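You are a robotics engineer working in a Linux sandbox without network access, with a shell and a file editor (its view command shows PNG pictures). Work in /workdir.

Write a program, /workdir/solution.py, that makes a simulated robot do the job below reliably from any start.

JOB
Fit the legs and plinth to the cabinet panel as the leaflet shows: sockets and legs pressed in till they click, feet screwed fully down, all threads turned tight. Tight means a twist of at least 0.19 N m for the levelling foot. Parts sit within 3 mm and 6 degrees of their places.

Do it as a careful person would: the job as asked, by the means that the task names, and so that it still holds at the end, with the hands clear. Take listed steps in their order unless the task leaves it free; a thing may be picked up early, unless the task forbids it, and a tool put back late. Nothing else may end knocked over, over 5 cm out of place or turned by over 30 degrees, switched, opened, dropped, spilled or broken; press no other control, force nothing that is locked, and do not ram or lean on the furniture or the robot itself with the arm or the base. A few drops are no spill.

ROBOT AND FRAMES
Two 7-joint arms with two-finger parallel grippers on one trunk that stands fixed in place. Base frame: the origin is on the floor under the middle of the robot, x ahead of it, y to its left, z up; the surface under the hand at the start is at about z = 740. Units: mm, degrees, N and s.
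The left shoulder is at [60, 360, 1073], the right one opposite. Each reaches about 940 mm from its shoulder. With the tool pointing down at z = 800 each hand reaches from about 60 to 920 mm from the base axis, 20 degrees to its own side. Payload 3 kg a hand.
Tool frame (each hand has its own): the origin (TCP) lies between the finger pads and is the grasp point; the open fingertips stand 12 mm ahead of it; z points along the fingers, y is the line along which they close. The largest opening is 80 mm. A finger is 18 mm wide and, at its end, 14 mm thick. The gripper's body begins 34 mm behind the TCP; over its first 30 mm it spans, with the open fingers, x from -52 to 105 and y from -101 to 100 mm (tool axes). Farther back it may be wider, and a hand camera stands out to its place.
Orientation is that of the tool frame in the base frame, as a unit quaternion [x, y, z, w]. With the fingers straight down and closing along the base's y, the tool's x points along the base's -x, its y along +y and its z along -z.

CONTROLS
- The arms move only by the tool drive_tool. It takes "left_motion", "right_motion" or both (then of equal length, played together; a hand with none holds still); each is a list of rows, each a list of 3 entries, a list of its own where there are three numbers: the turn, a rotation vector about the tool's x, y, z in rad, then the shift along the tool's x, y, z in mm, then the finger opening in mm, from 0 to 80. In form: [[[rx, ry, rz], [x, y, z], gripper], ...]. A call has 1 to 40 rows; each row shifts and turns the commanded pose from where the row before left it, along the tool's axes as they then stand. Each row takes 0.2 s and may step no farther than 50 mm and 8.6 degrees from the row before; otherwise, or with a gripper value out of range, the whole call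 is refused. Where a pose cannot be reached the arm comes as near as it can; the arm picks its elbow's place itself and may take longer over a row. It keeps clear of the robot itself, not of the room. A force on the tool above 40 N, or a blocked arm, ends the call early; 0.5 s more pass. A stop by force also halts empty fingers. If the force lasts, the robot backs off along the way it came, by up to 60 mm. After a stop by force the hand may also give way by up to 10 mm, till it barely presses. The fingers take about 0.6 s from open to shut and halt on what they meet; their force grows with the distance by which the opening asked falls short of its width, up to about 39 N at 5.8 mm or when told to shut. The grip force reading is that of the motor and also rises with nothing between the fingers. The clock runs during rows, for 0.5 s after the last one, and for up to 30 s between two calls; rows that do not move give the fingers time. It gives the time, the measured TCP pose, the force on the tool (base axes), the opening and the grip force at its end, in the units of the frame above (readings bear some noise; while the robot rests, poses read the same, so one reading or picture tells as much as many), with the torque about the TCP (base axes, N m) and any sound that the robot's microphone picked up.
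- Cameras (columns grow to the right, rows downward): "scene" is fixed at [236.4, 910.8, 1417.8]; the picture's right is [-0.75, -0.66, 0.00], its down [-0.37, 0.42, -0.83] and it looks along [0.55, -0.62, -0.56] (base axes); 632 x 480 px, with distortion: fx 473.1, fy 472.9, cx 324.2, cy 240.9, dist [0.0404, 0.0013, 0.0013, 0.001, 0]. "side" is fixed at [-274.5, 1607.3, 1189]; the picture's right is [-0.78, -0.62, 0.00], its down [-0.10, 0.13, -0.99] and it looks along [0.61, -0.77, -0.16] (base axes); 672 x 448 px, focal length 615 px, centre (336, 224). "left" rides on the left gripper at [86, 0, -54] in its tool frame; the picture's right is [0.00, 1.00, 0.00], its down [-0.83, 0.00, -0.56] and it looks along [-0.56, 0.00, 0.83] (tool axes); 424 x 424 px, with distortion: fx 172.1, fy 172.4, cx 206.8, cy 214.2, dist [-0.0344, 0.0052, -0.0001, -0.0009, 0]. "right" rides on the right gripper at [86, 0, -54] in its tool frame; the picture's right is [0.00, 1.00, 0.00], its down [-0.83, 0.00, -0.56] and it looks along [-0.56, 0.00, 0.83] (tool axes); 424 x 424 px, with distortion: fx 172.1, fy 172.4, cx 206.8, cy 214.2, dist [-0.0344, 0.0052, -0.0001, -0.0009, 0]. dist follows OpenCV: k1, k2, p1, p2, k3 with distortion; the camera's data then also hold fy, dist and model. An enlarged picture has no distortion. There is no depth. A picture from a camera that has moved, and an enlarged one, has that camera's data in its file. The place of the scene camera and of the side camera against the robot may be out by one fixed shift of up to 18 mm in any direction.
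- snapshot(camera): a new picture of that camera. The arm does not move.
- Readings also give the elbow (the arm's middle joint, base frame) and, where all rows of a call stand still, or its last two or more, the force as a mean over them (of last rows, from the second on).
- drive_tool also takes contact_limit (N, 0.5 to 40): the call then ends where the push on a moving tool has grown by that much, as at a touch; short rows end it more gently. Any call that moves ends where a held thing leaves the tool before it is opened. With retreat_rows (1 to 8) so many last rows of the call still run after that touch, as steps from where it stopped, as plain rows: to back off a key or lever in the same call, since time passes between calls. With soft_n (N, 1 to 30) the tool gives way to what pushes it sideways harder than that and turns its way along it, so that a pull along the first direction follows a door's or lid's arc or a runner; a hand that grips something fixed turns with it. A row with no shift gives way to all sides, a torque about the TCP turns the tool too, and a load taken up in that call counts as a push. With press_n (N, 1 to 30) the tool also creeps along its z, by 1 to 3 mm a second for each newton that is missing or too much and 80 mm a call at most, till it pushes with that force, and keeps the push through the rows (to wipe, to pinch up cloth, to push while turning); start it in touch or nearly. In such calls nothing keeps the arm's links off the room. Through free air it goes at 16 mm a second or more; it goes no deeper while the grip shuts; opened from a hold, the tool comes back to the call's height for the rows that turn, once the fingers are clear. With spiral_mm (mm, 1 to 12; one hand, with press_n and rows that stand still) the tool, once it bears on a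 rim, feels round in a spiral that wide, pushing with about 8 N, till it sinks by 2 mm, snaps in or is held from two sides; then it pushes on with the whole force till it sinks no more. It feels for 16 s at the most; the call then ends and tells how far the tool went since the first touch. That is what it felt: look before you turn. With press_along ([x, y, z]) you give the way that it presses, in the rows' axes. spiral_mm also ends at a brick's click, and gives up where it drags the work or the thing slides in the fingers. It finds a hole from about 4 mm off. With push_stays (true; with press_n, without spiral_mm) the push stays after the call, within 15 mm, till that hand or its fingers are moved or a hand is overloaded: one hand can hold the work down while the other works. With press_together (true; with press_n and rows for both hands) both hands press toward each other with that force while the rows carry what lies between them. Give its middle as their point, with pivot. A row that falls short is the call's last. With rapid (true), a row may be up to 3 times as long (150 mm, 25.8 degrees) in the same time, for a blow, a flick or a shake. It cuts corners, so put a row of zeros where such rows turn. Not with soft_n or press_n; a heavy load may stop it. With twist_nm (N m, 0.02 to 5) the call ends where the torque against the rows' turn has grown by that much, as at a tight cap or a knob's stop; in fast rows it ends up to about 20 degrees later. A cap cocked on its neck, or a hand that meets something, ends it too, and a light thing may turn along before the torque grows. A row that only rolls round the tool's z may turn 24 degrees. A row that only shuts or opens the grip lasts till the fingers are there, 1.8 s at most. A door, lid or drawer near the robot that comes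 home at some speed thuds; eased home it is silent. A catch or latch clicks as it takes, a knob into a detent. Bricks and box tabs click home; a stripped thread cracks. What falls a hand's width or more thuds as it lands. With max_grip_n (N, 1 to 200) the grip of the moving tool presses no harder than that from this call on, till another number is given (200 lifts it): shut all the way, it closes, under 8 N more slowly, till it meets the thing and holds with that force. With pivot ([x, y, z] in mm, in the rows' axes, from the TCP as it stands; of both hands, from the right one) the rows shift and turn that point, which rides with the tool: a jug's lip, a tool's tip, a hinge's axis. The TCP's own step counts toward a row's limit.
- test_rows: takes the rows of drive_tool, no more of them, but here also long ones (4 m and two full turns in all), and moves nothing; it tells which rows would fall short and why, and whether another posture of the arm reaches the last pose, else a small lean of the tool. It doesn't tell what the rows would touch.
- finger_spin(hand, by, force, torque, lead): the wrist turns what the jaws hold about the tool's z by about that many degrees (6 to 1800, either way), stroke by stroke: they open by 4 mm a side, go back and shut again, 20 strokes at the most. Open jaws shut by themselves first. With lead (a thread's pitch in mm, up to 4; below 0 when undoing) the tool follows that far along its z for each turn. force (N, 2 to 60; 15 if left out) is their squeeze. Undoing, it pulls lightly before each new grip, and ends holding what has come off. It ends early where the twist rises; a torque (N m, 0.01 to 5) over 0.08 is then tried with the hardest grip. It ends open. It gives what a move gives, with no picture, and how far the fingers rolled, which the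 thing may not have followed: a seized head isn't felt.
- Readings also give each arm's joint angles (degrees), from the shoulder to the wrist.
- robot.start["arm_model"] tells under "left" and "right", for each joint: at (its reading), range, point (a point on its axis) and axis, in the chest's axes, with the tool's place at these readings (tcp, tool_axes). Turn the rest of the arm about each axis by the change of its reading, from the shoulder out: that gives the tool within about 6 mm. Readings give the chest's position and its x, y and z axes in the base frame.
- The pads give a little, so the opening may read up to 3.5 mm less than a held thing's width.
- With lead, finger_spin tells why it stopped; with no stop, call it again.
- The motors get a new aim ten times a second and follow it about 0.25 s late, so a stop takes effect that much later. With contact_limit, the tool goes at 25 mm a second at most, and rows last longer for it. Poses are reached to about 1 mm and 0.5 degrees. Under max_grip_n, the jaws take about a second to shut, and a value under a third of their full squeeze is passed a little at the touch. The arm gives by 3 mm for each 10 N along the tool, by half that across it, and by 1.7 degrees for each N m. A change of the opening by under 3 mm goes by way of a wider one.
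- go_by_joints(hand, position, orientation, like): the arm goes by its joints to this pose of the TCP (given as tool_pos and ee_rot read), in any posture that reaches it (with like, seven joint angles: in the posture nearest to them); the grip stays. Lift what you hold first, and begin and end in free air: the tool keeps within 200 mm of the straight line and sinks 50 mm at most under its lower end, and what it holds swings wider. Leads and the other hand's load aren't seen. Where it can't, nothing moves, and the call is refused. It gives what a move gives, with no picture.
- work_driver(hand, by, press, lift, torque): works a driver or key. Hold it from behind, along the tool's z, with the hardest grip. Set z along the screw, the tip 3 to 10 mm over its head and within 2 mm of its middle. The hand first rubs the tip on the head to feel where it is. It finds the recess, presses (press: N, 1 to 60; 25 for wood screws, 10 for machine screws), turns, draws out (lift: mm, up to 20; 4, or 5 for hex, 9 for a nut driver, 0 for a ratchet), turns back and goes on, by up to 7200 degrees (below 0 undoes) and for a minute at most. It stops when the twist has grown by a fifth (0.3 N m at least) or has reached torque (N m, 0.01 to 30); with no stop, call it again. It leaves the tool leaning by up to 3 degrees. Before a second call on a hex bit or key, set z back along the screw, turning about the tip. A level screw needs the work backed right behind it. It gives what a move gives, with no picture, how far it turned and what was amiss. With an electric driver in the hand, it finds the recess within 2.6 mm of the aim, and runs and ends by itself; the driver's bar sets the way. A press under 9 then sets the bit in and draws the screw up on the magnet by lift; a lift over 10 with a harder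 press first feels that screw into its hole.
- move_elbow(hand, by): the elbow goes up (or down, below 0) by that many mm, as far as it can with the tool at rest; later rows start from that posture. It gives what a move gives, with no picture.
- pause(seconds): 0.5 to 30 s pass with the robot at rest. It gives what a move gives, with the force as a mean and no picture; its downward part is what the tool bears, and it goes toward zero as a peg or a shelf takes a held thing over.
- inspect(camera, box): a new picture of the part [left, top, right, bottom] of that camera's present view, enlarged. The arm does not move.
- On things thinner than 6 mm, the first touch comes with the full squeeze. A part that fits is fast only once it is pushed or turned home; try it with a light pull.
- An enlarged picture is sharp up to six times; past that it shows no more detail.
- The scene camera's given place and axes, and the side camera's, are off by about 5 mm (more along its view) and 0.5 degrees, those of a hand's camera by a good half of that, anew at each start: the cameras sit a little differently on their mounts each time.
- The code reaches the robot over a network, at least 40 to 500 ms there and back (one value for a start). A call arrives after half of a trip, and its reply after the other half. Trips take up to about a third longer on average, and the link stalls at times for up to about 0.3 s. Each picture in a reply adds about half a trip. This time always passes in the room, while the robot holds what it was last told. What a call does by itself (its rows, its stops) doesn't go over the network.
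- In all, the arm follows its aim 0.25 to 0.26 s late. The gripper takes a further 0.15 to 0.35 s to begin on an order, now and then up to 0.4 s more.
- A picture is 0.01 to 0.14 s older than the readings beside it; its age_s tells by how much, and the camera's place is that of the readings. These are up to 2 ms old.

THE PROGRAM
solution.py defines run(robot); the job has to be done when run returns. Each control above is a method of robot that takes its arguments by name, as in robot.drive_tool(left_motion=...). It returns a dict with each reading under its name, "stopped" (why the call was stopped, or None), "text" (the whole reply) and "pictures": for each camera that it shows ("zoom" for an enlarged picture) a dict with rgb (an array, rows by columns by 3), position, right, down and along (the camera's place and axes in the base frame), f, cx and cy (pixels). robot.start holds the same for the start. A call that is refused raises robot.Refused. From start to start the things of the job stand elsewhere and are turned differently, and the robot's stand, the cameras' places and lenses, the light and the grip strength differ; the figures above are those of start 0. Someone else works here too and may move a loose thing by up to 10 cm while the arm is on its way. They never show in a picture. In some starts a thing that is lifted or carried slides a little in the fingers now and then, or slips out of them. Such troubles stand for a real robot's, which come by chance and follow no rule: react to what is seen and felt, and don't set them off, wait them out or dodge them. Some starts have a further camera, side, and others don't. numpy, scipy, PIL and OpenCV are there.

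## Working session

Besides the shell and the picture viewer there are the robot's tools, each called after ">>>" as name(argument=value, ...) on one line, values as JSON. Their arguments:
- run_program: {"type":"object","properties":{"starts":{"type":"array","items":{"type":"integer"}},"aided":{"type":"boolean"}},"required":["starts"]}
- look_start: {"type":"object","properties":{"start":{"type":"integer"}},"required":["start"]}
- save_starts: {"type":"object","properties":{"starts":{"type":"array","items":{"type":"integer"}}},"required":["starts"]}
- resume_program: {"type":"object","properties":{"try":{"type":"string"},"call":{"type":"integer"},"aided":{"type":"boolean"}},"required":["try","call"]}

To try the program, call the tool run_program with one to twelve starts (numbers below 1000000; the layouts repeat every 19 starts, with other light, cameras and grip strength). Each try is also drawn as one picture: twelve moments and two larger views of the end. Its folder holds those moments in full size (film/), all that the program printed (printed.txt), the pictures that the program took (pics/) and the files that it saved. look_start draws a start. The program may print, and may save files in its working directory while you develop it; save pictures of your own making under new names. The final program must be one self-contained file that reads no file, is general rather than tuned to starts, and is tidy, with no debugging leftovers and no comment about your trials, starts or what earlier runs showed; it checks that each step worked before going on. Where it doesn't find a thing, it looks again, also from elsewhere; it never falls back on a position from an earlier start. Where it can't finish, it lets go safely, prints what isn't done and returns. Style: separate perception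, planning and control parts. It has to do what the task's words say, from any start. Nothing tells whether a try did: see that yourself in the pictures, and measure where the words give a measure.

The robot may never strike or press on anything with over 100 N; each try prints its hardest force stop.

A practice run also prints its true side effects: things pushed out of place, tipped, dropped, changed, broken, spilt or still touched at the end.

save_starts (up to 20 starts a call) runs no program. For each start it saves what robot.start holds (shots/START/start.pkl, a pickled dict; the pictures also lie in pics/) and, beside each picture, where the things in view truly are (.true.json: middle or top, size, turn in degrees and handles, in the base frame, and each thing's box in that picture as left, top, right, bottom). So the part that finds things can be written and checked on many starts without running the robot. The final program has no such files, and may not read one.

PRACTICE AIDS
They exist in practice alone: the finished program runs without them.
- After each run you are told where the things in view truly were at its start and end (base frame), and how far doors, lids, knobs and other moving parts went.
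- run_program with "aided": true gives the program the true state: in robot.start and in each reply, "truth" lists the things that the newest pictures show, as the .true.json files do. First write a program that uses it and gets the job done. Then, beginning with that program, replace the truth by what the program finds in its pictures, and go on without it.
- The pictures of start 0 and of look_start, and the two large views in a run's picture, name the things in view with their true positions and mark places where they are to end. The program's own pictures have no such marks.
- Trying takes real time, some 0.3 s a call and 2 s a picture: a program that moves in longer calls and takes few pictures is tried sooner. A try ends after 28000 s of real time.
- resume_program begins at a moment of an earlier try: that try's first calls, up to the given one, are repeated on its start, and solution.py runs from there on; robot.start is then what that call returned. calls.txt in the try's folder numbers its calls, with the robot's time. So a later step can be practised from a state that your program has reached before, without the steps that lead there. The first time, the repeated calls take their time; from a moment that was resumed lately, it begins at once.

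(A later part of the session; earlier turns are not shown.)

```bash
cd /workdir; cat dev/src/c_plan.py
```

```text
# ======================================================================================
# Planning
# ======================================================================================

FINGERS_DOWN = np.diag([-1.0, 1.0, -1.0])
FINGERTIP = 12.1
WORK_X, WORK_Y = 690.0, 200.0
CAMERA_PLACE = np.array([86.0, 0.0, -54.0])
HAND_SHAPE = Shape("hand", [Box((-52, -101, -110), (45, 101, -34)), Box((45, -28, -90), (106, 28, -34)),
                            Cylinder(88, -175, -110), Cylinder(60, -260, -175)])
HAND = HAND_SHAPE.surface(12)


def tool_pose(position, yaw, lean=(0, 0, 0)):
    """Fingers down and the camera behind the heading yaw, then leant by a level rotation vector."""
    return Pose(position, turn(lean) @ turn(UP * yaw) @ FINGERS_DOWN)


def attitude(tool):
    """The yaw and the lean that tool_pose takes to give this pose."""
    axis = np.cross(-UP, tool.R[:, 2])
    size = np.linalg.norm(axis)
    lean = axis / max(size, 1e-9) * np.degrees(np.arctan2(size, -tool.R[2, 2]))
    return bearing(-(turn(-lean) @ tool.R)[:, 0]), lean


def leaning(yaw, angle):
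    """The lean that points the fingertips toward the heading yaw."""
    return heading(yaw - 90) * angle


def viewpoint(reach, target, yaw, height, lean=0.0):
    """A tool pose whose camera, height above the target, has it well clear of the fingers."""
    tool = tool_pose((0, 0, 0), yaw, leaning(yaw, lean))
    camera = target + UP * height - heading(yaw) * height * np.tan(np.radians(20 + lean))
    return reach.pulled_in(tool.shifted(camera - tool(CAMERA_PLACE)))


class Reach:
    """What one arm can reach: its wrist stays within an arm's length and within its range of roll."""

    LENGTH, WRIST_BACK, WRIST_ASIDE = 716.0, 207.0, 88.0

    def __init__(self, start, side):
        model = start["arm_model"][side]
        self.shoulder = np.array(start["chest position"]) + np.array(model["point"][0]) @ np.array(start["chest axes"])
        low, high = model["range"][6]
        self.roll_middle = (low + high) / 2 * (1 if side == "left" else -1)
        self.roll_range = (high - low) / 2

    def wrist(self, tool):
        along = tool.R[:, 2]
        point = tool.p - along * self.WRIST_BACK
        inward = self.shoulder - point
        inward -= along * (inward @ along)
        return point + inward / np.linalg.norm(inward) * self.WRIST_ASIDE

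    def slack(self, tool):
        return self.LENGTH - np.linalg.norm(self.wrist(tool) - self.shoulder)

    def roll(self, tool):
        """The wrist's roll, from the middle of its range."""
        return wrap(attitude(tool)[0] - bearing(tool.p - self.shoulder) - self.roll_middle)

    def allows(self, tool, slack=0.0):
        return self.slack(tool) >= slack and abs(self.roll(tool)) < self.roll_range - 20

    def pulled_in(self, tool):
        """The nearest pose at the same height that is within the arm's length."""
        inward = heading(bearing(self.shoulder - tool.p))
        for _ in range(20):
            if self.slack(tool) >= 0:
                break
            tool = tool.shifted(inward * (0.5 - self.slack(tool)))
        return tool

    def between(self, start, end, step, angle_step):
        """Poses from start (left out) to end, with the wrist rolling the way that its range allows."""
        (yaw0, lean0), (yaw1, lean1) = attitude(start), attitude(end)
        expected = self.roll(end) - self.roll(start) + wrap(bearing(end.p - self.shoulder) - bearing(start.p - self.shoulder))
        change = wrap(yaw1 - yaw0)
        if abs(change) > 25:
            change += 360 * round((expected - change) / 360)
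        angle = np.hypot(change, np.linalg.norm(lean1 - lean0)) * 1.05
        count = int(max(1, np.ceil(np.linalg.norm(end.p - start.p) / step), np.ceil(angle / angle_step)))
        return [tool_pose(start.p + (end.p - start.p) * t, yaw0 + change * t, lean0 + (lean1 - lean0) * t)
                for t in np.arange(1, count + 1) / count]


@dataclass(eq=False)
class Thing:
    shape: Shape
    pose: Pose

    def distance(self, points):
        return self.shape.distance(self.pose.inverse()(points))


class Bench:
    """What is known of the table: the panel, the parts on it, the loose parts and the racks."""

    def __init__(self):
        self.panel = None
        self.fitted = {}
        self.loose = []
        self.racks = []

    @property
    def table(self):
        return self.panel.p[2] - PANEL_THICKNESS if self.panel else TABLE

    def seat(self, shape, station):
        """Where a part belongs; a clip's head and the plinth's brackets face each other."""
        height = UP * SPECS[shape].seated
        if shape is PLINTH:
            return self.panel * Pose.level(height + [0, PLINTH_OFFSET, 0], 180)
        return self.panel * Pose.level(STATIONS[station] + height, 90 if shape is CLIP else 0)

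    def on_panel(self, point):
        return PANEL.distance(self.panel.inverse()(point) * [1, 1, 0] - UP) < 0

    def assembly(self):
        return [Thing(PANEL, self.panel)] + [Thing(shape, self.panel * place) for (shape, _), place in self.fitted.items()]

    def assembly_shape(self):
        """The panel with its parts and its empty holes as one shape."""
        solids, lines = list(PANEL.solids), []
        for (shape, _), place in self.fitted.items():
            if shape in (SOCKET, LEG, FOOT):
                solids += [solid.shifted(place.p) for solid in shape.solids]
        for station, centre in enumerate(STATIONS):
            if (SOCKET, station) not in self.fitted:
                lines += [line + centre for line in HOLE_PAIR.lines]
        return Shape("panel", solids, lines, 360)

    def mark_fitted(self, shape, station):
        self.fitted[shape, station] = self.panel.inverse() * self.seat(shape, station)

    def obstacles(self, *without):
        things = self.loose + self.racks + (self.assembly() if self.panel else [])
        return [thing for thing in things if thing not in without]


def row_of(things, shape):
    """A level frame along the row in which the parts of this shape stand, and the row's half length."""
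    points = np.array([thing.pose.p for thing in things if thing.shape is shape])
    ends = max(itertools.combinations(points, 2), key=lambda pair: apart(*pair))
    return Pose.level((ends[0] + ends[1]) / 2, wrap(bearing(ends[1] - ends[0]), 180)), apart(*ends) / 2


def racks_under(things, table):
    """The racks of the sockets and the legs, and the plinth's stand."""
    rows = [row_of(things, SOCKET), row_of(things, LEG)]
    rows += [(thing.pose, 35) for thing in things if thing.shape is PLINTH]
    return [Thing(Shape("rack", [block(half + 42, 32, -26, 0)]), Pose((*pose.p[:2], table + 26), pose.R))
            for pose, half in rows]


def align_with_racks(bench):
    """A socket's pegs lie across its rack, between the rails; a leg's square peg follows its rack."""
    for thing in bench.loose:
        if thing.shape is SOCKET:
            across = bench.racks[0].pose.yaw + 90
            thing.pose = Pose.level(thing.pose.p, across + wrap(thing.pose.yaw - across, 90))
        elif thing.shape is LEG:
            thing.pose = Pose.level(thing.pose.p, bench.racks[1].pose.yaw)


def hand_points(reach, tool, opening, load=None):
    """Points on the fingers, the hand, the wrist, the forearm and the load."""
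    half = opening / 2
    finger = np.vstack([Box((-9, half, -12), (9, half + 14, 12)).surface(6),
                        Box((-12, half, -34), (12, half + 26, -14)).surface(8)])
    points = [tool(HAND), tool(finger), tool(finger * [1, -1, 1])]
    wrist = reach.wrist(tool)
    along = (reach.shoulder - wrist) / np.linalg.norm(reach.shoulder - wrist)
    aside = np.cross(along, UP)
    points += [wrist + along * s + aside * a - UP * b
               for s in range(-30, 240, 15) for a, b in ((0, 65), (50, 45), (-50, 45), (68, 0), (-68, 0))]
    if load:
        points.append((tool * load.pose)(load.shape.surface(10)))
    return np.vstack(points)


def clearance(points, things, cap=60.0):
    nearest = cap
    for thing in things:
        close = points[points[:, 2] < thing.pose.p[2] + nearest]
        if len(close):
            nearest = min(nearest, thing.distance(close).min())
    return nearest


def plan_route(reach, start, goal, opening, load, things):
    """Waypoints up, across and down, at the lowest height that clears everything."""
    for height in np.arange(max(start.p[2], goal.p[2]), 1120, 15.0):
        over = [reach.pulled_in(pose.raised(height - pose.p[2])) for pose in (start, goal)]
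        if all(clearance(hand_points(reach, pose, opening, load), things, 23) >= 22
               for pose in over[:1] + reach.between(*over, 20, 12)):
            return over + [goal]
    return [reach.pulled_in(pose.raised(1120 - pose.p[2])) for pose in (start, goal)] + [goal]


def grasp_options(reach, thing, final):
    """Tool poses that grasp the thing, the least leant first; a final grasp is one that can also fit it."""
    shape, pose = thing.shape, thing.pose
    point = pose(-UP * SPECS[shape].depth)
    outward = bearing(point - reach.shoulder)
    if shape is FOOT:
        yaws = [outward + offset for offset in range(0, 360, 15)]
    elif shape is CLIP:
        yaws = [pose.yaw + side + offset for offset in (0, -20, 20, -40, 40) for side in ((0,) if final else (0, 180))]
    else:
        yaws = [pose.yaw + offset for offset in range(0, 360, 90 if shape is LEG else 180)]
    yield [tool_pose(point, yaw) for yaw in yaws]
    if shape in (SOCKET, LEG):
        for angle in (1.5, 3, 4.5):
            yield [tool_pose(point, yaw, leaning(outward, angle)) for yaw in yaws]
    if not final:
        for angle, short in [(angle, 0) for angle in range(5, 45, 6)] + [(42, 4), (48, 4), (48, 8)]:
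            tools = [tool_pose(point, yaw, leaning(yaw, sign * angle)) for yaw in yaws for sign in (-1, 1)]
            yield [tool.shifted(-tool.R[:, 2] * short) for tool in tools]


def between_pads(shape, place):
    """Where the closing pads bring a part that lay at place in the tool frame."""
    place = Pose(place.p, turn([np.degrees(np.arctan2(-place.R[1, 2], -place.R[2, 2])), 0, 0]) @ place.R)
    if shape in (SOCKET, PLINTH):
        place = place.turned(-UP * wrap(place.yaw, 90))
    return place.shifted([0, -place.p[1], 0])


def approach_of(grasp, thing):
    """Where the hand waits and looks before it closes in."""
    return grasp.shifted(-grasp.R[:, 2] * (SPECS[thing.shape].depth + 48))


def plan_grasp(reach, thing, things, table, final=True):
    """The grasp with room for the hand that leans least, or None."""
    opening = SPECS[thing.shape].opening
    for options in grasp_options(reach, thing, final):
        rated = []
        for grasp in options:
            if reach.allows(grasp) and reach.allows(approach_of(grasp, thing), -2):
                points = np.vstack([hand_points(reach, pose, opening) for pose in (grasp, approach_of(grasp, thing))])
                room = clearance(points, things, 20)
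                if room > 7 and points[:, 2].min() > table + 5:
                    skew = abs(wrap(attitude(grasp)[0] - thing.pose.yaw, 180)) if thing.shape is CLIP else 0
                    rated.append((room - abs(reach.roll(grasp) + reach.roll_middle) / 30 - skew / 5, grasp))
        if rated:
            return max(rated, key=lambda entry: entry[0])[1]
    return None


def tool_for(reach, seat, load):
    """The tool pose that puts the load on its seat, turned as its symmetry and the wrist allow best."""
    period = {SOCKET: 180, LEG: 90, FOOT: 15}.get(load.shape, 360)
    options = [seat * Pose.level((0, 0, 0), yaw) * load.pose.inverse() for yaw in range(0, 360, period)]
    options = [tool for tool in options if reach.allows(tool, -1)]
    return min(options, key=lambda tool: tool.angle_to(tool_pose(tool.p, 0)), default=None)


def plan_spot(carrier, grasp, fetcher, thing, bench, reserved):
    """A pose on the table, off the reserved space, where the carrier can leave the thing for the fetcher."""
    things = bench.obstacles(thing)
    top = bench.table + SPECS[thing.shape].length
    rack_y = max(rack.pose.p[1] for rack in bench.racks)
    near_x = WORK_X - 100
    spots = np.array([(x, y, top) for x in np.arange(near_x, near_x + 200, 15) for y in np.arange(-330, rack_y + 280, 15)])
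    room = np.min([other.distance(spots - UP * (top - bench.table - 5)) for other in [*things, *reserved]], 0)
    cost = -np.minimum(room, 115) + abs(spots[:, 0] - near_x - 50) / 5 + abs(spots[:, 1] - grasp.p[1]) / 50
    for spot in spots[np.argsort(cost + 1000 * (room <= 50))][:int((room > 50).sum())]:
        if not fetcher.allows(tool_pose(spot, 0), 12):
            continue
        for yaw in (0, 30, -30, 60, -60, 90, -90, 180):
            placed = Pose.level(spot, thing.pose.yaw + yaw)
            tool = placed * thing.pose.inverse() * grasp
            if (carrier.allows(tool, 5) and carrier.allows(tool.raised(60))
                    and clearance(hand_points(carrier, tool, 80), things, 15) > 12
                    and plan_grasp(fetcher, Thing(thing.shape, placed), things, bench.table)):
                return placed
    return None


def panel_path(start, end, pivot_x):
    """Panel poses: slide to the place where it is turned, turn, slide on."""
    spot = np.array([pivot_x, end.p[1], start.p[2]])
    change = wrap(end.yaw - start.yaw)
    stops = [(start.p, 0.0), (spot, 0.0), (spot, change), (end.p, change)]
    poses = []
    for (p0, yaw0), (p1, yaw1) in zip(stops, stops[1:]):
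        count = int(max(np.ceil(apart(p0, p1) / 8), np.ceil(abs(yaw1 - yaw0) / 3)))
        poses += [Pose.level(p0 + (p1 - p0) * t, start.yaw + yaw0 + (yaw1 - yaw0) * t)
                  for t in np.arange(1, count + 1) / max(count, 1)]
    return poses


def work_pose(bench):
    """Where the left hand reaches all four legs upright and the right hand the plinth's edge."""
    rack_edge = min(rack.pose.p[1] - 32 for rack in bench.racks if rack.pose.p[1] > bench.panel.p[1])
    return Pose.level((WORK_X, min(WORK_Y, rack_edge - np.hypot(150, 120) - 10), bench.panel.p[2]), 180)


@dataclass
class Drag:
    station: int
    handle: Pose
    pivot_x: float
    path: list
    blockers: list


def plan_drag(reach, bench, stations):
    """How to pull the panel to its work pose by a socket, with the fewest loose parts in the way."""
    height = SPECS[SOCKET].seated - SPECS[SOCKET].depth
    goal, rim, best = work_pose(bench), PANEL.surface(9), None
    for pivot_x in np.linspace(goal.p[0], bench.panel.p[0] + 30, 7):
        path = panel_path(bench.panel, goal, pivot_x)
        swept = np.vstack([pose(rim[rim[:, 2] == -9]) for pose in path])
        gaps = [thing.distance(swept).min() for thing in bench.loose]
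        blockers = [thing for thing, gap in zip(bench.loose, gaps) if gap < 9]
        for station, yaw in itertools.product(stations, (0, 180)):
            handle = tool_pose(STATIONS[station] + UP * height, yaw)
            if all(reach.allows(pose * handle, 8) for pose in path):
                roll = max(abs(reach.roll(pose * handle)) for pose in path)
                cost = 100 * len(blockers) - min([gap for gap in gaps if gap >= 9] + [25]) + roll / 20
                if best is None or cost < best[0]:
                    best = cost, Drag(station, handle, pivot_x, path, blockers)
```

```bash
cd /workdir; cat dev/src/d_ctrl.py; cat dev/hooks.py; cat dev/build.py; cat dev/ed.py; cat dev/off.py; cat dev/showfits.py
```

```text
# ======================================================================================
# Control
# ======================================================================================

class Blocked(Failure):
    """The arm met something, or fell short, where it should have moved freely."""


class Slipped(Failure):
    """The load has left the fingers."""


class Arm:
    """One arm. Rows are steps from the commanded pose, so that pose (aim) is tracked here."""

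    def __init__(self, robot, side):
        self.robot, self.side = robot, side
        self.reach = Reach(robot.start, side)
        self.mount = Pose()
        self.load = self.source = None
        self.heard = ""
        self.read(robot.start)
        self.aim, self.opening = self.pose, 80.0
        self.lens = self.look()
        self.lens_place = self.pose.inverse() * self.lens.given

    def read(self, reply):
        value = lambda name: reply[f"{self.side}_{name}"]
        self.pose = Pose(value("tool_pos"), Rotation.from_quat(value("ee_rot")).as_matrix())
        self.force = np.array(reply.get(f"{self.side}_mean force", value("force")), float)
        self.width = value("width")
        self.heard += " ".join(line for line in reply["text"].split("\n") if line.startswith("heard"))
        return reply["stopped"]

    def look(self, points=None):
        """A picture of the hand's camera; with points, one enlarged to show them."""
        if points is None:
            picture = self.robot.snapshot(camera=self.side)["pictures"][self.side]
        else:
            pixels = self.lens.project(points, self.pose * self.lens_place * self.mount)
            size = self.lens.light.shape[0]
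            span = np.clip(np.ptp(pixels, axis=0).max() + 12, 72, size)
            corner = np.clip((pixels.min(0) + pixels.max(0) - span) / 2, 0, size - span)
            box = [int(round(edge)) for edge in (*corner, *(corner + span))]
            picture = self.robot.inspect(camera=self.side, box=box)["pictures"]["zoom"]
        return View(picture, self.pose, self.width, self.mount)

    def drive(self, poses, **limits):
        """Play one row for each pose; gives the reason of a stop, or None."""
        for first in range(0, len(poses), 40):
            rows, last = [], self.aim
            for pose in poses[first:first + 40]:
                step = last.inverse() * pose
                rows.append([Rotation.from_matrix(step.R).as_rotvec().tolist(), step.p.tolist(), float(self.opening)])
                last = pose
            stopped = self.read(self.robot.drive_tool(**{f"{self.side}_motion": rows}, **limits))
            self.aim = last
            if self.load and self.width < SPECS[self.load.shape].width - 8:
                name, self.aim, self.load = self.load.shape.name, self.pose, None
                raise Slipped(f"the {name} slipped out of the fingers")
            if stopped:
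                return stopped
        return None

    def move(self, *waypoints, step=40.0, rest=1):
        """Go through the waypoints in free air."""
        poses, last = [], self.aim
        for waypoint in waypoints:
            if np.linalg.norm(waypoint.p - last.p) > 0.01 or waypoint.angle_to(last) > 0.01:
                poses += self.reach.between(last, waypoint, step, 8.0) + [waypoint] * rest
            last = waypoint
        stopped = self.drive(poses or [last])
        if stopped or np.linalg.norm(self.pose.p - last.p) > 8 or self.pose.angle_to(last) > 3:
            self.aim = self.pose
            raise Blocked(f"the {self.side} arm did not get through")

    def settle(self, goal, gain):
        """A short move that also draws the tracked aim toward the measured pose."""
        self.move(goal, step=10)
        off = Rotation.from_matrix(self.pose.R @ self.aim.R.T).as_rotvec(degrees=True)
        self.aim = self.aim.shifted((self.pose.p - self.aim.p) * gain).turned(off * gain)

    def home_in(self, goal, tolerance):
        for _ in range(3):
            self.settle(goal, 0.6)
            if np.linalg.norm(self.pose.p - goal.p) < tolerance:
                return

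    def close_in(self, goal, heights):
        for height, gain in zip(heights, (0.5, 0.5, 0.35, 0.25)):
            self.settle(goal.raised(height), gain)

    def feel(self, goal, limit, step=1.5):
        """Go straight toward goal till something pushes back by limit; gives the way that is left."""
        start = self.aim
        way = goal.p - start.p
        if self.drive(self.reach.between(start, goal, step, 2.0), contact_limit=limit):
            self.aim = Pose(start.p + way * ((self.pose.p - start.p) @ way) / (way @ way), goal.R)
        return float((goal.p - self.pose.p) @ way / np.linalg.norm(way))

    def grip(self, opening):
        self.opening = opening
        self.drive([self.aim] * 2)

    def press(self, force):
        """Push down step by step, yielding sideways, till the push reaches force or something clicks."""
        floor = self.pose.p[2] - 12 - force / 1.5
        while "snap" not in self.heard and self.force[2] < force and self.aim.p[2] > floor:
            step = np.clip((force + 2 - self.force[2]) / 3, 1.0, 2.5)
            self.drive([self.aim.shifted(self.force * [0.12, 0.12, 0] - UP * step)] * 3)

    def relax(self):
        self.move(Pose(self.pose.p, self.aim.R))

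    def screw(self, angle, torque, lead):
        """Turn what the fingers hold; gives whether the twist rose to torque."""
        reply = self.robot.finger_spin(hand=self.side, by=angle, force=20, torque=torque, lead=lead)
        self.read(reply)
        self.aim, self.opening, self.load = self.pose, min(80.0, self.width), None
        return "rose to the torque" in reply["text"]




# ---------------- development hooks ----------------
import time as _time, pickle as _pickle, traceback as _tb
np.set_printoptions(suppress=True, precision=2, linewidth=250)
_LOG = open('log.txt', 'w'); _S = dict(n=0, clock=0, truth=[], job=None, k=0)
def _log(*a): print(*a, file=_LOG, flush=True)
class _Robot:
    def __init__(s, r): s.r = r; s.start = r.start; s.Refused = r.Refused
    def __getattr__(s, name):
        def call(**k):
            r = getattr(s.r, name)(**k); _S['n'] += 1; _S['clock'] = r.get('clock', _S['clock']); _S['reply'] = r
            if r.get('truth') and name in ('snapshot', 'inspect'): _S['truth'] = r['truth']
            if name == 'finger_spin': _log('   spin', r['stopped'], [l for l in r['text'].split('\n') if l.startswith(('fingers', 'strokes', 'heard'))], r['left_tool_pos'])
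            return r
        return call
_drive = Arm.drive
def _d(self, poses, **k):
    _S['drv'] = 1
    try: return _drive(self, poses, **k)
    finally:
        r = _S['reply']; g = poses[-1]; y, l = attitude(g)
        _log(f"{_S['n']:4d} {self.side[0]} n{len(poses)} {g.p.round(1)} y{y:.0f} l{np.linalg.norm(l):.1f} e{(self.pose.p - g.p).round(1)} a{self.pose.angle_to(g):.1f} F{self.force.round(1)} w{self.width}", *k.values(), (r['stopped'] or '').replace('the force on the tool changed by as much as was asked','CONTACT').replace('stopped in ','').split(';')[0][:70], *[l for l in r['text'].split('\n') if l.startswith('heard')])
Arm.drive = _d
def _true(shape, pose):
    n = {'leg': 'tube', 'panel': 'panel', 'plinth': 'cabinet plinth'}.get(shape.name, shape.name)
    T = [t for t in _S['truth'] if n in t['name']]
    if not T: return ''
    c = pose({'clip': [8, 0, -9], 'plinth': [0, 3, -70], 'panel': [0, 0, -9]}.get(shape.name, -UP * SPECS[shape].length / 2 if shape in SPECS else np.zeros(3)))
    t = min(T, key=lambda t: np.linalg.norm(c - t['centre']))
    return f"est-true {c - t['centre']} yaw {wrap(pose.yaw - t['yaw'], 90):.1f} truetilt {t['tilt']}"
def _wrapfit(name):
    f = globals()[name]
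    def g(shape, guess, views, *a, **k):
        p, q = f(shape, guess, views, *a, **k)
        if not _S.get('quiet'):
            _log(f"{_S['n']:4d}   {name} {shape.name} {p.p} d{p.p - guess.p} yaw{p.yaw:.1f} dang{p.angle_to(guess):.1f} tilt{p.tilt:.1f} q{q:.2f}", _true(shape, p))
            vs = views if isinstance(views, list) else [views]
            _pickle.dump(dict(n=_S['n'], shape=shape.name, guess=(guess.p, guess.R), pose=(p.p, p.R), q=q, cam=(vs[-1].camera.p, vs[-1].camera.R), screens=[(s.name, x.p, x.R) for s, x in vs[-1].screens], width=_S['job'].left.width), _FITS); _FITS.flush()
        return p, q
    globals()[name] = g
_FITS = open('fits.pkl', 'wb')
_wrapfit('locate'); _wrapfit('locate_held')
_wp = Job.watch_plinth
def _w(self, g):
    p = _wp(self, g); _log('   watch', p.p, p.p - g.p, Rotation.from_matrix(p.R @ g.R.T).as_rotvec(degrees=True), _true(PLINTH, p)); return p
Job.watch_plinth = _w
def _quiet(name):
    f = globals()[name]
    def g(*a, **k):
        _S['quiet'] = True
        try: return f(*a, **k)
        finally: _S['quiet'] = False
    globals()[name] = g
_quiet('sight_holes')
_cal = calibrate
def calibrate(*a):
    m, p, e = _cal(*a); _log('   calibrate', len(a[1]), m.p, Rotation.from_matrix(m.R).as_rotvec(degrees=True), p.p, round(p.yaw, 2), round(e, 2)); return m, p, e
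_steps = Job.steps
def _state(job):
    P = lambda p: (p.p, p.R); T = lambda t: t and (t.shape.name, P(t.pose), t.shape.solids[0].high[0] if t.shape.name == 'rack' else 0); b = job.bench
    return dict(panel=b.panel and P(b.panel), fitted=[(s.name, k, P(p)) for (s, k), p in b.fitted.items()], loose=[T(t) for t in b.loose], racks=[T(t) for t in b.racks],
                arms={a.side: (P(a.aim), P(a.mount), a.opening, T(a.load)) for a in (job.left, job.right)}, n=_S['n'])
def _st(self):
    _S['job'] = self
    if _RESUME: _restore(self, _RESUME)
    for name, step in _steps(self):
        if _RESUME and _RESUME['step']:
            if name != _RESUME['step']: continue
            _RESUME['step'] = None
        _log('=====', name, 'call', _S['n'], 'clock', _S['clock'], 'cpu', round(_time.process_time()))
        _pickle.dump((name, _state(self)), _STATES); _STATES.flush()
        if name == _STOP: return
        yield name, step
_STATES = open('states.pkl', 'wb')
Job.steps = _st
def _restore(job, st):
    SH = {s.name: s for s in SPECS}; P = lambda p: Pose(*p); b = job.bench
    T = lambda t: t and Thing(SH[t[0]] if t[0] != 'rack' else Shape('rack', [block(t[2], 32, -26, 0)]), P(t[1]))
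    _S['n'] = st['n'] + 2
    b.panel = P(st['panel']); b.fitted = {(SH[s], k): P(p) for s, k, p in st['fitted']}; b.loose = [T(t) for t in st['loose']]; b.racks = [T(t) for t in st['racks']]
    for a in (job.left, job.right):
        aim, m, a.opening, load = st['arms'][a.side]; a.aim, a.mount, a.load = P(aim), P(m), T(load)
_sa = Job.withdraw
def _wd(self):
    r = _S['robot'].r.snapshot(camera='scene'); _S['n'] += 1
    _log('   TRUTH', *[f"{t['name'].split()[-1]}{[int(c) for c in t['centre']]}y{t['yaw']:.0f}t{t['tilt']:.0f}" for t in r.get('truth', [])])
    _sa(self)
Job.withdraw = _wd
import builtins as _bi
def print(*a, **k):
    _bi.print(*a, **k)
    if 'file' not in k: _bi.print('!!!!!', *a, file=_LOG, flush=True)
_ts = Job.take_stock
def _tsw(self, *a):
    _ts(self, *a); _log('   stock', *[f"{t.shape.name}{t.pose.p.round().astype(int)}y{t.pose.yaw:.0f}" for t in self.bench.loose])
Job.take_stock = _tsw
_run = run
def run(robot):
    _S['robot'] = _Robot(robot)
    try: _run(_S['robot'])
    except Exception: _log(_tb.format_exc()); _bi.print(_tb.format_exc()[-150:])
    _log('END call', _S['n'], 'clock', _S['clock'], 'cpu', round(_time.process_time()))
"""build.py [final] | [stop=NAME] [resume=RUN:STEP] [extra=FILE]"""
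import sys,glob,pickle,base64
src=''.join(open(f).read() for f in sorted(glob.glob('/workdir/dev/src/[a-y]_*.py')))
o=dict(a.split('=',1) for a in sys.argv[1:] if '=' in a)
if 'final' not in sys.argv:
    res='None'
    if 'resume' in o:
        run,step=o['resume'].split(':'); f=open(f'/workdir/runs/{run}/states.pkl','rb')
        while True:
            name,st=pickle.load(f)
            if name==step: break
        st['step']=step; print('resume at call',st['n'])
        res='__import__("pickle").loads(__import__("base64").b64decode(%r))'%base64.b64encode(pickle.dumps(st))
    if 'extra' in o: src+='\n'+open(o['extra']).read()
    src+=f'\n_STOP={o.get("stop")!r}\n_RESUME={res}\n'+open('/workdir/dev/hooks.py').read()
open('/workdir/solution.py','w').write(src); compile(src,'s','exec')
def sub(p,a,b):
    s=open(p).read(); assert s.count(a)==1,(p,a,s.count(a)); open(p,'w').write(s.replace(a,b))
def between(p,a,b,new):
    s=open(p).read(); i=s.index(a); j=s.index(b,i) if b else len(s); open(p,'w').write(s[:i]+new+s[j:])
A,B,C,D,E=[f'/workdir/dev/src/{n}.py' for n in 'a_base b_perc c_plan d_ctrl e_job'.split()]
H='/workdir/dev/hooks.py'
import sys,glob,json,os,time
import numpy as np, cv2
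np.set_printoptions(suppress=True,precision=2,linewidth=200)
_src=''.join(open(f).read() for f in sorted(glob.glob('/workdir/dev/src/[a-y]_*.py')))
exec(compile(_src,'sol','exec'),globals())
CAM=Pose([86,0,-54],np.array([[0,1,0],[-.827,0,-.562],[-.562,0,.827]]).T)
def loadview(f,mount=None,width=80):
    d=json.load(open(f[:-4]+'.json')); d['rgb']=cv2.imread(f)[:,:,::-1]
    g=Pose(d['position'],np.array([d['right'],d['down'],d['along']]).T)
    return View(d,g*CAM.inverse(),width,mount)
def pics(run,kind): return [f for f in sorted(glob.glob(f'{run}/pics/*_{kind}.png'),key=lambda f:int(os.path.basename(f).split('_')[0])) if not os.path.basename(f).startswith('000')]
def truth(s):
    seen={}
    for f in glob.glob(f'/workdir/shots/{s%19}/pics/*.true.json'):
        for t in json.load(open(f))['things']: seen[(t['name'],tuple(t['centre']))]=t
    return list(seen.values())
def overlay(view,items,scale=2,gamma=0.6,step=2.0):
    im=cv2.resize((255*(view.rgb/255)**gamma).astype(np.uint8)[:,:,::-1],None,fx=scale,fy=scale,interpolation=cv2.INTER_CUBIC).copy()
    for shape,pose in items:
        _,px,_=project_outline(shape,pose,view,step)
        for u in px: cv2.circle(im,tuple(int(v) for v in np.round(((u+.5)*scale-.5)*16)),14,(0,0,255),-1,cv2.LINE_AA,4)
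    return im
def tile(ims,cols,out='/tmp/m.jpg'):
    ims=list(ims)
    while len(ims)%cols: ims.append(ims[0]*0)
    cv2.imwrite(out,np.vstack([np.hstack(ims[i:i+cols]) for i in range(0,len(ims),cols)]),[cv2.IMWRITE_JPEG_QUALITY,90])
STARTS=(0,1,2,4,5,6,8,11,12,14,15,17)
"""showfits.py RUN n1 n2 ... : overlay logged fits on their pictures"""
exec(open('/workdir/dev/off.py').read())
import pickle
def fits(run):
    f=open(f'{run}/fits.pkl','rb'); L=[]
    while True:
        try: L.append(pickle.load(f))
        except EOFError: return L
SH={s.name:s for s in (SOCKET,LEG,CLIP,FOOT,PLINTH,PANEL,HOLE_PAIR,HOLE)}
def viewof(run,fit):
    best=None
    for f in glob.glob(f'{run}/pics/*.json'):
        if 'true' in f or 'scene' in f or 'side' in f: continue
        d=json.load(open(f)); dist=np.linalg.norm(np.array(d['position'])-fit['cam'][0])
        if dist<12:
            v=loadview(f[:-5]+'.png',width=fit['width']); v.camera=Pose(*fit['cam'])
            off=np.linalg.norm(v.project(fit['guess'][0])-212)
            c=(round(dist/3),off)
            if best is None or c<best[0]: best=c,v,f
    return best[1]
if __name__=='__main__':
    run=glob.glob(f'/workdir/runs/{sys.argv[1]}*')[0]; ns=[int(a) for a in sys.argv[2:]]
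    ims=[overlay(viewof(run,f),[(SH[f['shape']],Pose(*f['pose']))],scale=1,step=1.5) for f in fits(run) if f['n'] in ns]
    tile(ims,min(3,len(ims)))
```

```bash
cd /workdir; grep -n -E '=====|!!!!!|TRUTH|stock' runs/017_start1/log.txt | cut -c1-420 | tail -22
```

```text
27:===== the first socket call 34 clock 70.3 cpu 58
57:===== moving the panel call 63 clock 149.7 cpu 60
83:===== socket 1 call 89 clock 212.2 cpu 66
112:===== socket 2 call 117 clock 258.1 cpu 68
118:===== socket 3 call 122 clock 267.2 cpu 68
148:===== socket 4 call 151 clock 310.8 cpu 69
177:===== leg 3 call 179 clock 352.6 cpu 70
198:===== leg 1 call 199 clock 384.6 cpu 72
219:===== leg 4 call 219 clock 415.5 cpu 73
241:===== leg 2 call 240 clock 448.1 cpu 74
263:===== clip 3 call 261 clock 481.2 cpu 75
285:===== clip 4 call 282 clock 518.6 cpu 77
322:===== foot 3 call 318 clock 592.2 cpu 80
346:===== foot 1 call 341 clock 707.4 cpu 82
369:===== foot 4 call 363 clock 816.8 cpu 84
381:!!!!! foot 4: the foot slipped out of the fingers
382:   TRUTH panel[691, 198, 749]y179t0 clip[795, 127, 797]y-91t0 clip[585, 130, 797]y-90t0 plinth[732, -358, 810]y-90t0 socket[586, 279, 768]y-1t0 tube[795, 135, 830]y-91t0 foot[795, 135, 886]y-105t0 socket[797, 277, 768]y179t0 tube[797, 277, 830]y-90t0 foot[797, 278, 886]y-55t0 socket[795, 135, 768]y179t0 tube[585, 138, 830]y-91t0 foot[772, -104, 762]y111t180 socket[585, 138, 768]y179t0 tube[587, 279, 830]y-91t0 fo
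395:   stock foot[ 895 -105  783]y0 foot[ 755 -103  783]y0 plinth[ 729 -359  880]y0
398:!!!!! foot 4: the foot is not where it was expected
399:   TRUTH panel[691, 198, 749]y179t0 clip[795, 127, 797]y-91t0 clip[585, 130, 797]y-90t0 plinth[732, -358, 810]y-90t0 socket[586, 279, 768]y-1t0 tube[795, 135, 830]y-91t0 foot[795, 135, 886]y-105t0 socket[797, 277, 768]y179t0 tube[797, 277, 830]y-90t0 foot[797, 278, 886]y-55t0 socket[795, 135, 768]y179t0 tube[585, 138, 830]y-91t0 foot[772, -104, 762]y111t180 socket[585, 138, 768]y179t0 tube[587, 279, 830]y-91t0 fo
412:   stock foot[ 896 -104  783]y0 foot[ 756 -102  783]y0 plinth[ 733 -361  878]y-0
415:!!!!! foot 4: the foot is not where it was expected
```

```bash
cd /workdir; grep -n -E '=====|!!!!!|TRUTH|stock' runs/017_start9/log.txt | cut -c1-420 | tail -12; echo; awk '/===== the first socket/,/!!!!!/' runs/017_start9/log.txt | cut -c1-200
```

```text
1:===== finding the parts call 2 clock 0 cpu 2
26:   stock socket[611 431 788]y88 socket[695 430 788]y0 socket[779 430 788]y0 socket[862 429 788]y0 leg[766 530 868]y0 leg[843 530 868]y0 leg[690 531 868]y0 leg[612 531 868]y0 clip[ 617 -108  758]y-88 clip[635  -6 758]y-96 foot[ 696 -131  784]y0 foot[718 -21 784]y0 foot[887 -18 784]y0 foot[792 -15 784]y0 plinth[ 732 -210  886]y-0
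27:===== the first socket call 34 clock 73.8 cpu 59
75:!!!!! the first socket: the socket did not go in
76:   TRUTH panel[717, 208, 749]y-101t0 clip[634, -14, 749]y-93t0 clip[616, -117, 749]y-91t0 plinth[732, -207, 816]y-90t0 socket[755, 90, 812]y79t2 tube[613, 530, 806]y-90t0 foot[718, -20, 762]y-92t0 socket[695, 430, 767]y-90t0 tube[689, 530, 806]y-90t0 foot[696, -131, 762]y-105t0 socket[779, 430, 767]y-90t0 tube[765, 530, 806]y-90t0 foot[792, -14, 762]y-84t0 socket[863, 430, 767]y-90t0 tube[841, 530, 806]y-90t0 foot
87:!!!!! the first socket: only 2 of 4 parts 'leg' are in sight
88:   TRUTH panel[717, 208, 749]y-101t0 clip[634, -14, 749]y-93t0 clip[616, -117, 749]y-91t0 plinth[732, -207, 816]y-90t0 socket[430, 559, 1056]y-180t1 tube[613, 530, 806]y-90t0 foot[718, -20, 762]y-92t0 socket[695, 430, 767]y-90t0 tube[689, 530, 806]y-90t0 foot[696, -131, 762]y-105t0 socket[779, 430, 767]y-90t0 tube[765, 530, 806]y-90t0 foot[792, -14, 762]y-84t0 socket[863, 430, 767]y-90t0 tube[841, 530, 806]y-90t0 
99:!!!!! the first socket: only 2 of 4 parts 'leg' are in sight
111:    self.take_stock(self.look_around(self.left), self.look_around(self.right))
114:    _ts(self, *a); _log('   stock', *[f"{t.shape.name}{t.pose.p.round().astype(int)}y{t.pose.yaw:.0f}" for t in self.bench.loose])
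116:  File "solution.py", line 1191, in take_stock

===== the first socket call 34 clock 73.8 cpu 59
  35 r n14 [ 420. -520. 1080.] y-0 l0.0 e[-1.1 -3.9  0.4] a0.2 F[ 0.2 -0.6  0.4] w80.0 
  36 l n20 [611.3 431.  835.9] y88 l0.0 e[-1.   2.6  0.8] a0.2 F[-0.2  2.1  0.5] w55.6 
  37   locate socket [610.36 430.81 787.85] d[-0.97 -0.19  0.  ] yaw89.7 dang1.7 tilt0.0 q0.64 est-true [-0.64  0.81  0.35] yaw -0.3 truetilt 0
  38 l n3 [610.4 430.8 815.9] y90 l0.0 e[-0.5  0.3  1.4] a0.0 F[ 0.4 -0.2 -0.9] w55.6 
  39 l n3 [610.4 430.8 804.9] y90 l0.0 e[-0.5  0.9  0.3] a0.1 F[-0.8 -0.3  0.2] w55.6 
  40 l n4 [610.4 430.8 786.9] y90 l0.0 e[ 0.1 -0.6 -1.1] a0.1 F[-0.3  0.3 -0.1] w55.6 6 
  41 l n2 [610.4 430.8 786.9] y90 l0.0 e[-0.1 -0.7 -1.2] a0.1 F[-0.1 -0.1  0.1] w33.5 
  42 l n4 [610.4 430.8 821.9] y90 l0.0 e[-0.9 -0.9 -0.6] a0.1 F[0.9 0.4 0.1] w33.5 
  43 l n30 [758.9  93.5 867. ] y-101 l0.1 e[ 1.7  1.2 -0.8] a0.5 F[-0.1 -0.1  0.5] w33.6 
  44   locate_held socket [762.4   97.86 868.5 ] d[1.91 3.76 0.25] yaw-100.2 dang1.4 tilt1.2 q0.36 est-true [2.8  4.04 7.  ] yaw 0.8 truetilt 0
  45   locate hole pair [758.55  93.33 757.85] d[-0.24  0.46  0.  ] yaw-101.0 dang0.0 tilt0.0 q0.91 
  46 l n6 [756.7  90.2 818.8] y-101 l1.4 e[ 0.3 -0.1 -1.5] a0.6 F[ 1.  -0.7 -0.6] w33.6 
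  47 l n2 [756.7  90.2 808.8] y-101 l1.4 e[ 0.5 -0.9  0.3] a0.3 F[ 0.6 -0.1  1. ] w33.6 
  48 l n2 [756.7  90.2 802.8] y-101 l1.4 e[1.1 0.4 0.7] a0.2 F[0.4 0.1 2.5] w33.6 
  49 l n2 [756.7  90.2 799.8] y-101 l1.4 e[0.9 0.2 3.6] a0.3 F[1.1 1.1 5.6] w33.6 
  50 l n10 [756.7  90.2 785.8] y-101 l1.4 e[ 0.7 -0.4 17.6] a0.3 F[ 0.4 -0.7  0.3] w33.6 7 row 4 (left hand): CONTACT
  51 l n3 [757.   90.2 800.9] y-101 l1.4 e[0.3 0.  2.6] a0.3 F[ 0.2 -0.   3.7] w33.6 
  52 l n3 [757.   90.2 798.4] y-101 l1.4 e[0.4 0.  5.1] a0.5 F[-1.8 -1.   8.4] w33.6 
  53 l n3 [756.8  90.  796.9] y-101 l1.4 e[0.5 0.2 6.6] a0.3 F[-1.  -0.4 11.7] w33.6 
  54 l n2 [757.3  90.2 807.5] y-101 l1.4 e[ 0.3 -0.2 -1. ] a0.4 F[ 0.1 -0.5 -0.5] w33.6 
  55 l n2 [758.   90.2 799.8] y-101 l1.4 e[ 0.5 -1.   3.5] a0.3 F[0.1 0.2 8.5] w33.6 
  56 l n10 [758.   90.2 785.8] y-101 l1.4 e[ 0.8 -1.  17.6] a0.4 F[-0.6 -0.1  0.8] w33.6 7 row 5 (left hand): CONTACT
  57 l n3 [758.   89.9 800.9] y-101 l1.4 e[ 0.5 -0.4  2.4] a0.4 F[ 0.  -0.9  5.4] w33.6 
  58 l n3 [758.1  89.8 798.4] y-101 l1.4 e[ 0.5 -0.3  4.9] a0.3 F[-1.1 -0.6  8.3] w33.6 
  59 l n3 [757.9  89.7 796.9] y-101 l1.4 e[ 1.5 -0.4  6.5] a0.3 F[-3.3  1.  12.6] w33.6 
  60 l n2 [759.4  89.3 807.4] y-101 l1.4 e[ 0.6  0.4 -1.6] a0.4 F[-0.8 -0.1 -0.1] w33.6 
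  61 l n2 [755.4  90.2 799.8] y-101 l1.4 e[ 2.4 -0.2  3.5] a0.6 F[ 1.1 -1.1  6.2] w33.6 
  62 l n10 [755.4  90.2 785.8] y-101 l1.4 e[ 0.9  0.2 17.6] a0.4 F[ 0.2 -0.2  0.9] w33.6 7 row 5 (left hand): CONTACT
  63 l n3 [756.1  90.1 800.9] y-101 l1.4 e[-0.  -0.1  2.5] a0.2 F[0.9 0.3 3.9] w33.6 
  64 l n3 [756.2  90.1 798.4] y-101 l1.4 e[ 0.4 -0.1  4.9] a0.2 F[-1.7  1.5  9.1] w33.6 
  65 l n3 [756.   90.3 797.1] y-101 l1.4 e[ 0.4 -0.2  6.2] a0.3 F[-0.5  0.5 10.3] w33.6 
  66 l n3 [755.9  90.4 796.1] y-101 l1.4 e[ 0.7 -0.5  7.2] a0.3 F[-1.7  2.5 12.6] w33.6 
  67 l n2 [756.6  89.9 807.3] y-101 l1.4 e[-1.  -0.4 -0.1] a0.2 F[ 0.6  0.1 -0.3] w33.6 
  68 l n2 [756.7  91.5 799.8] y-101 l1.4 e[-0.5 -0.4  3.2] a0.2 F[-1.   2.   6.5] w33.6 
  69 l n10 [756.7  91.5 785.8] y-101 l1.4 e[-0.2 -0.6 17.2] a0.2 F[0.5 0.6 0.7] w33.6 7 row 4 (left hand): CONTACT
  70 l n3 [756.6  91.4 800.5] y-101 l1.4 e[-0.4 -0.1  2.5] a0.2 F[-0.6 -0.2  3.8] w33.6 
  71 l n3 [756.5  91.4 798. ] y-101 l1.4 e[ 0.1 -0.2  5. ] a0.3 F[-2.6  1.2  9.1] w33.6 
  72 l n3 [756.2  91.6 796.7] y-101 l1.4 e[ 0.5 -0.4  6.3] a0.2 F[-2.5 -0.2 10.4] w33.6 
  73 l n3 [755.9  91.5 795.7] y-101 l1.4 e[ 0.7 -0.3  7.3] a0.3 F[-1.   0.4 11.5] w33.6 
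  74 l n2 [756.6  91.2 807. ] y-101 l1.4 e[-0.8 -0.2 -1.1] a0.2 F[ 1.   0.4 -1.1] w33.6 
  75 l n2 [756.7  88.9 799.8] y-101 l1.4 e[ 0.7 -0.2  3.1] a0.2 F[-0.3  2.   7.2] w33.6 
  76 l n10 [756.7  88.9 785.8] y-101 l1.4 e[ 0.7 -0.1 17.1] a0.3 F[-0.4  0.8  1.2] w33.6 7 row 5 (left hand): CONTACT
  77 l n3 [756.8  88.9 800.4] y-101 l1.4 e[-0.2  0.1  2.5] a0.3 F[ 0.5 -0.8  4.9] w33.6 
  78 l n3 [756.9  88.8 797.9] y-101 l1.4 e[-0.4  0.2  5. ] a0.2 F[ 0.2 -0.4  8.1] w33.6 
  79 l n3 [756.9  88.8 796.3] y-101 l1.4 e[-0.2  0.1  6.6] a0.3 F[-2.   2.3 14.1] w33.6 
  80 l n2 [756.7  88.9 806.9] y-101 l1.4 e[-0.4  0.1 -1.2] a0.4 F[-0.3 -0.7  0. ] w33.6 
  81 l n4 [756.7  88.9 837.9] y-101 l1.4 e[-0.3  1.6 -0.9] a0.4 F[-0.2 -0.2  0.1] w33.6 
!!!!! the first socket: the socket did not go in
```

```bash
cd /workdir; sed -n 369,381p runs/017_start1/log.txt | cut -c1-260; grep -n stock runs/017_start1/log.txt | head -1 | cut -c1-500; echo; awk '/===== moving the panel/,/!!!!!/' runs/017_start12/log.txt | cut -c1-220; grep -E 'stock|TRUTH' runs/017_start12/log.txt | head -2 | cut -c1-900
```

```text
===== foot 4 call 363 clock 816.8 cpu 84
 364 l n17 [ 430.  560. 1080.] y-0 l0.0 e[ 1.4 -0.1 -1. ] a0.3 F[-0.8  0.2 -0.8] w0.2 
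 365 r n22 [804.3 -27.2 830.1] y24 l11.0 e[ 3.8 -2.1 -1. ] a0.3 F[-0.1  0.2 -0.3] w73.9 
 366   locate foot [815.82 -22.4  783.04] d[2.15 0.6  0.  ] yaw0.0 dang0.0 tilt0.0 q0.60 est-true [-0.18  0.6  -0.96] yaw -2.0 truetilt 0
 367 r n3 [809.9 -25.1 810.4] y24 l11.0 e[ 3.3 -0.2 -0.1] a0.3 F[-0.3  0.7  0. ] w73.9 
 368 r n3 [811.8 -24.2 799.6] y24 l11.0 e[ 2.6 -0.5 -1.2] a0.3 F[ 0.  -0.5 -0.2] w73.9 
 369 r n2 [811.8 -24.2 799.6] y24 l11.0 e[ 2.1  0.4 -0.1] a0.2 F[0.7 0.5 0.2] w73.9 
 370 r n2 [811.8 -24.2 799.6] y24 l11.0 e[-0.1 -0.3  0.7] a0.2 F[1.1 0.6 0.1] w73.9 
 371 r n5 [815.8 -22.4 777. ] y24 l11.0 e[-0.1  0.6  0.2] a0.2 F[-0.2  0.1  0.4] w73.9 6 
 372 r n2 [815.8 -22.4 777. ] y24 l11.0 e[0.2 0.1 0.4] a0.2 F[-0.1  0.  -0.1] w53.2 
 373 r n4 [815.8 -22.4 812. ] y24 l11.0 e[ 1.  -0.1 -0.1] a0.2 F[-1.2  0.3 -0.2] w53.2 
 374 r n9 [635.1 -44.9 822.2] y24 l11.0 e[12.3  2.3  1.8] a0.7 F[-0.3  0.3  1.1] w0.0 row 9 (right hand): the held thing left the tool
!!!!! foot 4: the foot slipped out of the fingers
26:   stock socket[611 431 787]y0 socket[695 431 787]y0 socket[778 430 787]y0 socket[862 429 787]y0 leg[842 530 867]y0 leg[765 530 867]y0 leg[689 531 867]y0 leg[612 531 867]y0 clip[584 -29 757]y-72 clip[ 591 -126  757]y-104 foot[593 101 783]y0 foot[685 -21 783]y0 foot[814 -23 783]y0 foot[ 896 -104  783]y0 plinth[ 732 -210  884]y0

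===== moving the panel call 63 clock 148.4 cpu 60
  64 l n8 [605.   99.5 806. ] y-128 l0.0 e[ 1.1  2.  -2.9] a0.3 F[-0.1  0.9 -0.1] w60.2 
  65   locate clip [604.1   99.11 757.97] d[-0.9  -0.39  0.  ] yaw-91.5 dang3.5 tilt0.0 q0.42 est-true [-0.11 -0.89 -0.03] yaw -1.5 truetilt 0
  66 l n3 [604.1  99.1 786. ] y-132 l0.0 e[ 0.6  1.1 -2. ] a0.3 F[ 1.4  0.3 -0.8] w60.2 
  67 l n3 [604.1  99.1 775. ] y-132 l0.0 e[-0.1  0.8 -1.1] a0.3 F[0.6 0.2 0. ] w60.2 
  68 l n3 [604.1  99.1 762. ] y-132 l0.0 e[0.3 1.  0. ] a0.3 F[-0.1  0.2 -1.1] w60.2 6 
  69 l n2 [604.1  99.1 762. ] y-132 l0.0 e[0.3 1.  0. ] a0.3 F[ 0.1  0.  -0. ] w39.9 
  70 l n4 [604.1  99.1 797. ] y-132 l0.0 e[-1.  -0.7  1.5] a0.3 F[ 0.6 -0.6  0.2] w39.9 
  71 l n30 [635.6 690.7 807. ] y-128 l0.0 e[ 0.9 -0.4  0.1] a0.3 F[-0.3  0.5  0.2] w39.8 
  72 l n3 [635.6 690.7 794. ] y-128 l0.0 e[ 0.5  0.7 -0.1] a0.3 F[ 0.4 -0.1  0.2] w39.8 
  73 l n2 [635.6 690.7 787. ] y-128 l0.0 e[-0.3 -0.2 -0.4] a0.3 F[ 0.4  0.1 -0.4] w39.8 
  74 l n22 [635.6 690.7 755. ] y-128 l0.0 e[ 0.7 -0.  10.4] a0.3 F[ 0.3 -0.1 -0.3] w39.8 3 row 17 (left hand): CONTACT
  75 l n2 [635.5 690.7 765.4] y-128 l0.0 e[ 0.9 -0.   0. ] a0.3 F[ 0.1 -0.1 -0.2] w59.9 
  76 l n4 [635.5 690.7 801.4] y-128 l0.0 e[ 0.6 -0.3 -0.2] a0.3 F[ 0.5 -0.5  1.1] w59.9 
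  77 l n26 [ 430.  560. 1080.] y-0 l0.0 e[-0.1  0.8  0. ] a0.4 F[0.  0.  0.5] w59.9 
  78 r n34 [815.6  16.5 825.2] y-169 l29.0 e[5.9 0.3 4.3] a0.2 F[ 0.4 -1.1 -0.4] w73.9 
  79   locate foot [842.27  22.6  783.97] d[0.93 1.1  0.  ] yaw0.0 dang0.0 tilt0.0 q0.54 est-true [ 0.27 -0.4  -0.03] yaw 3.0 truetilt 0
  80 r n3 [826.1  19.4 807.7] y-169 l29.0 e[4.5 1.4 3.6] a0.2 F[-0.1 -0.4 -0.1] w73.9 
  81 r n3 [831.3  20.5 798.1] y-169 l29.0 e[3.3 1.6 2.6] a0.2 F[ 0.3  0.9 -1. ] w73.9 
  82 r n2 [831.3  20.5 798.1] y-169 l29.0 e[0.8 0.  1.2] a0.2 F[0.3 0.4 0.3] w73.9 
  83 r n5 [842.3  22.6 778. ] y-169 l29.0 e[-0.2  0.9  1.3] a0.2 F[ 0.6 -0.4  0.8] w73.9 6 
  84 r n2 [842.3  22.6 778. ] y-169 l29.0 e[-0.2  1.6  0.2] a0.2 F[0.2 0.  0. ] w52.4 
  85 r n4 [842.3  22.6 813. ] y-169 l29.0 e[0.9 1.  1. ] a0.2 F[ 0.5  0.1 -0.6] w52.4 
  86 r n15 [ 620.  -105.   824.3] y131 l29.0 e[ 1.5  1.  -0.9] a0.3 F[-0.8  0.1 -0.3] w52.4 
  87 r n3 [ 620.  -105.   811.3] y131 l29.0 e[ 1.1  0.7 -0.4] a0.3 F[ 0.9  0.1 -0.5] w52.4 
  88 r n2 [ 620.  -105.   804.3] y131 l29.0 e[ 0.7  0.9 -0.4] a0.1 F[-0.3 -0.9 -0.2] w52.4 
  89 r n22 [ 620.  -105.   772.3] y131 l29.0 e[1.  0.9 6. ] a0.1 F[ 0.  -0.1  0.7] w52.4 3 row 20 (right hand): CONTACT
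  90 r n2 [ 620.1 -104.9  778.3] y131 l29.0 e[0.  0.1 0.2] a0.1 F[-0.1  0.1 -0.1] w74.6 
  91 r n5 [605.5 -88.1 818.6] y131 l29.0 e[ 0.6 -1.4 -0.6] a0.1 F[ 0.5  1.6 -0.2] w74.6 
  92 r n26 [ 420. -520. 1080.] y-0 l0.0 e[ 0.4  1.1 -1.8] a0.4 F[-0.4  0.6 -0.5] w74.6 
  93 l n20 [715.7 125.  837.2] y-90 l0.0 e[-1.4 -2.5  0.3] a0.3 F[ 0.9 -1.  -0.5] w55.8 
  94   locate socket [715.76 124.46 788.17] d[ 0.11 -0.54  0.  ] yaw-90.5 dang0.0 tilt0.0 q0.55 est-true [-0.24 -1.54  0.67] yaw -0.5 truetilt 0
  95 l n3 [715.8 124.5 816.2] y-90 l0.0 e[-1.6 -0.8  0.9] a0.3 F[ 0.2  0.7 -0.4] w55.8 
  96 l n3 [715.8 124.5 805.2] y-90 l0.0 e[-0.8 -0.6  1.4] a0.3 F[0.1 1.5 0.5] w55.8 
  97 l n4 [715.8 124.5 787.2] y-90 l0.0 e[ 0.4 -0.1  0.8] a0.3 F[-0.7 -0.5 -0.2] w55.8 6 
  98 l n2 [715.8 124.5 787.2] y-90 l0.0 e[0.2 0.1 0.9] a0.4 F[-0.5 -0.   0.1] w33.2 
  99 l n47 [585.  275.2 787.2] y177 l0.0 e[ 78.7 -20.    1. ] a12.5 F[-3.1 -0.1  2.3] w33.2 row 33 (left hand): the force on the tool passed its limit at 40 N (th
!!!!! moving the panel: the left arm did not get through
   stock socket[612 430 788]y88 socket[695 430 788]y0 socket[780 429 788]y0 socket[863 428 788]y0 leg[690 530 868]y0 leg[766 530 868]y0 leg[842 530 868]y0 leg[614 529 868]y0 clip[608  -9 758]y-96 clip[605 100 758]y-88 foot[705 -20 784]y0 foot[ 712 -124  784]y0 foot[872 -65 784]y0 foot[841  22 784]y0 plinth[ 733 -210  885]y-0
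   TRUTH panel[782, 196, 749]y-169t0 clip[636, 682, 749]y-84t0 clip[606, -17, 749]y-93t0 plinth[732, -207, 816]y-90t0 socket[665, 255, 768]y10t0 tube[613, 530, 806]y-90t0 foot[705, -19, 762]y-91t0 socket[695, 430, 767]y-90t0 tube[689, 530, 806]y-90t0 foot[713, -123, 762]y-111t0 socket[779, 430, 767]y-90t0 tube[765, 530, 806]y-90t0 foot[620, -103, 762]y-153t0 socket[863, 430, 767]y-90t0 tube[841, 530, 806]y-90t0 foot[873, -63, 762]y-86t0
```

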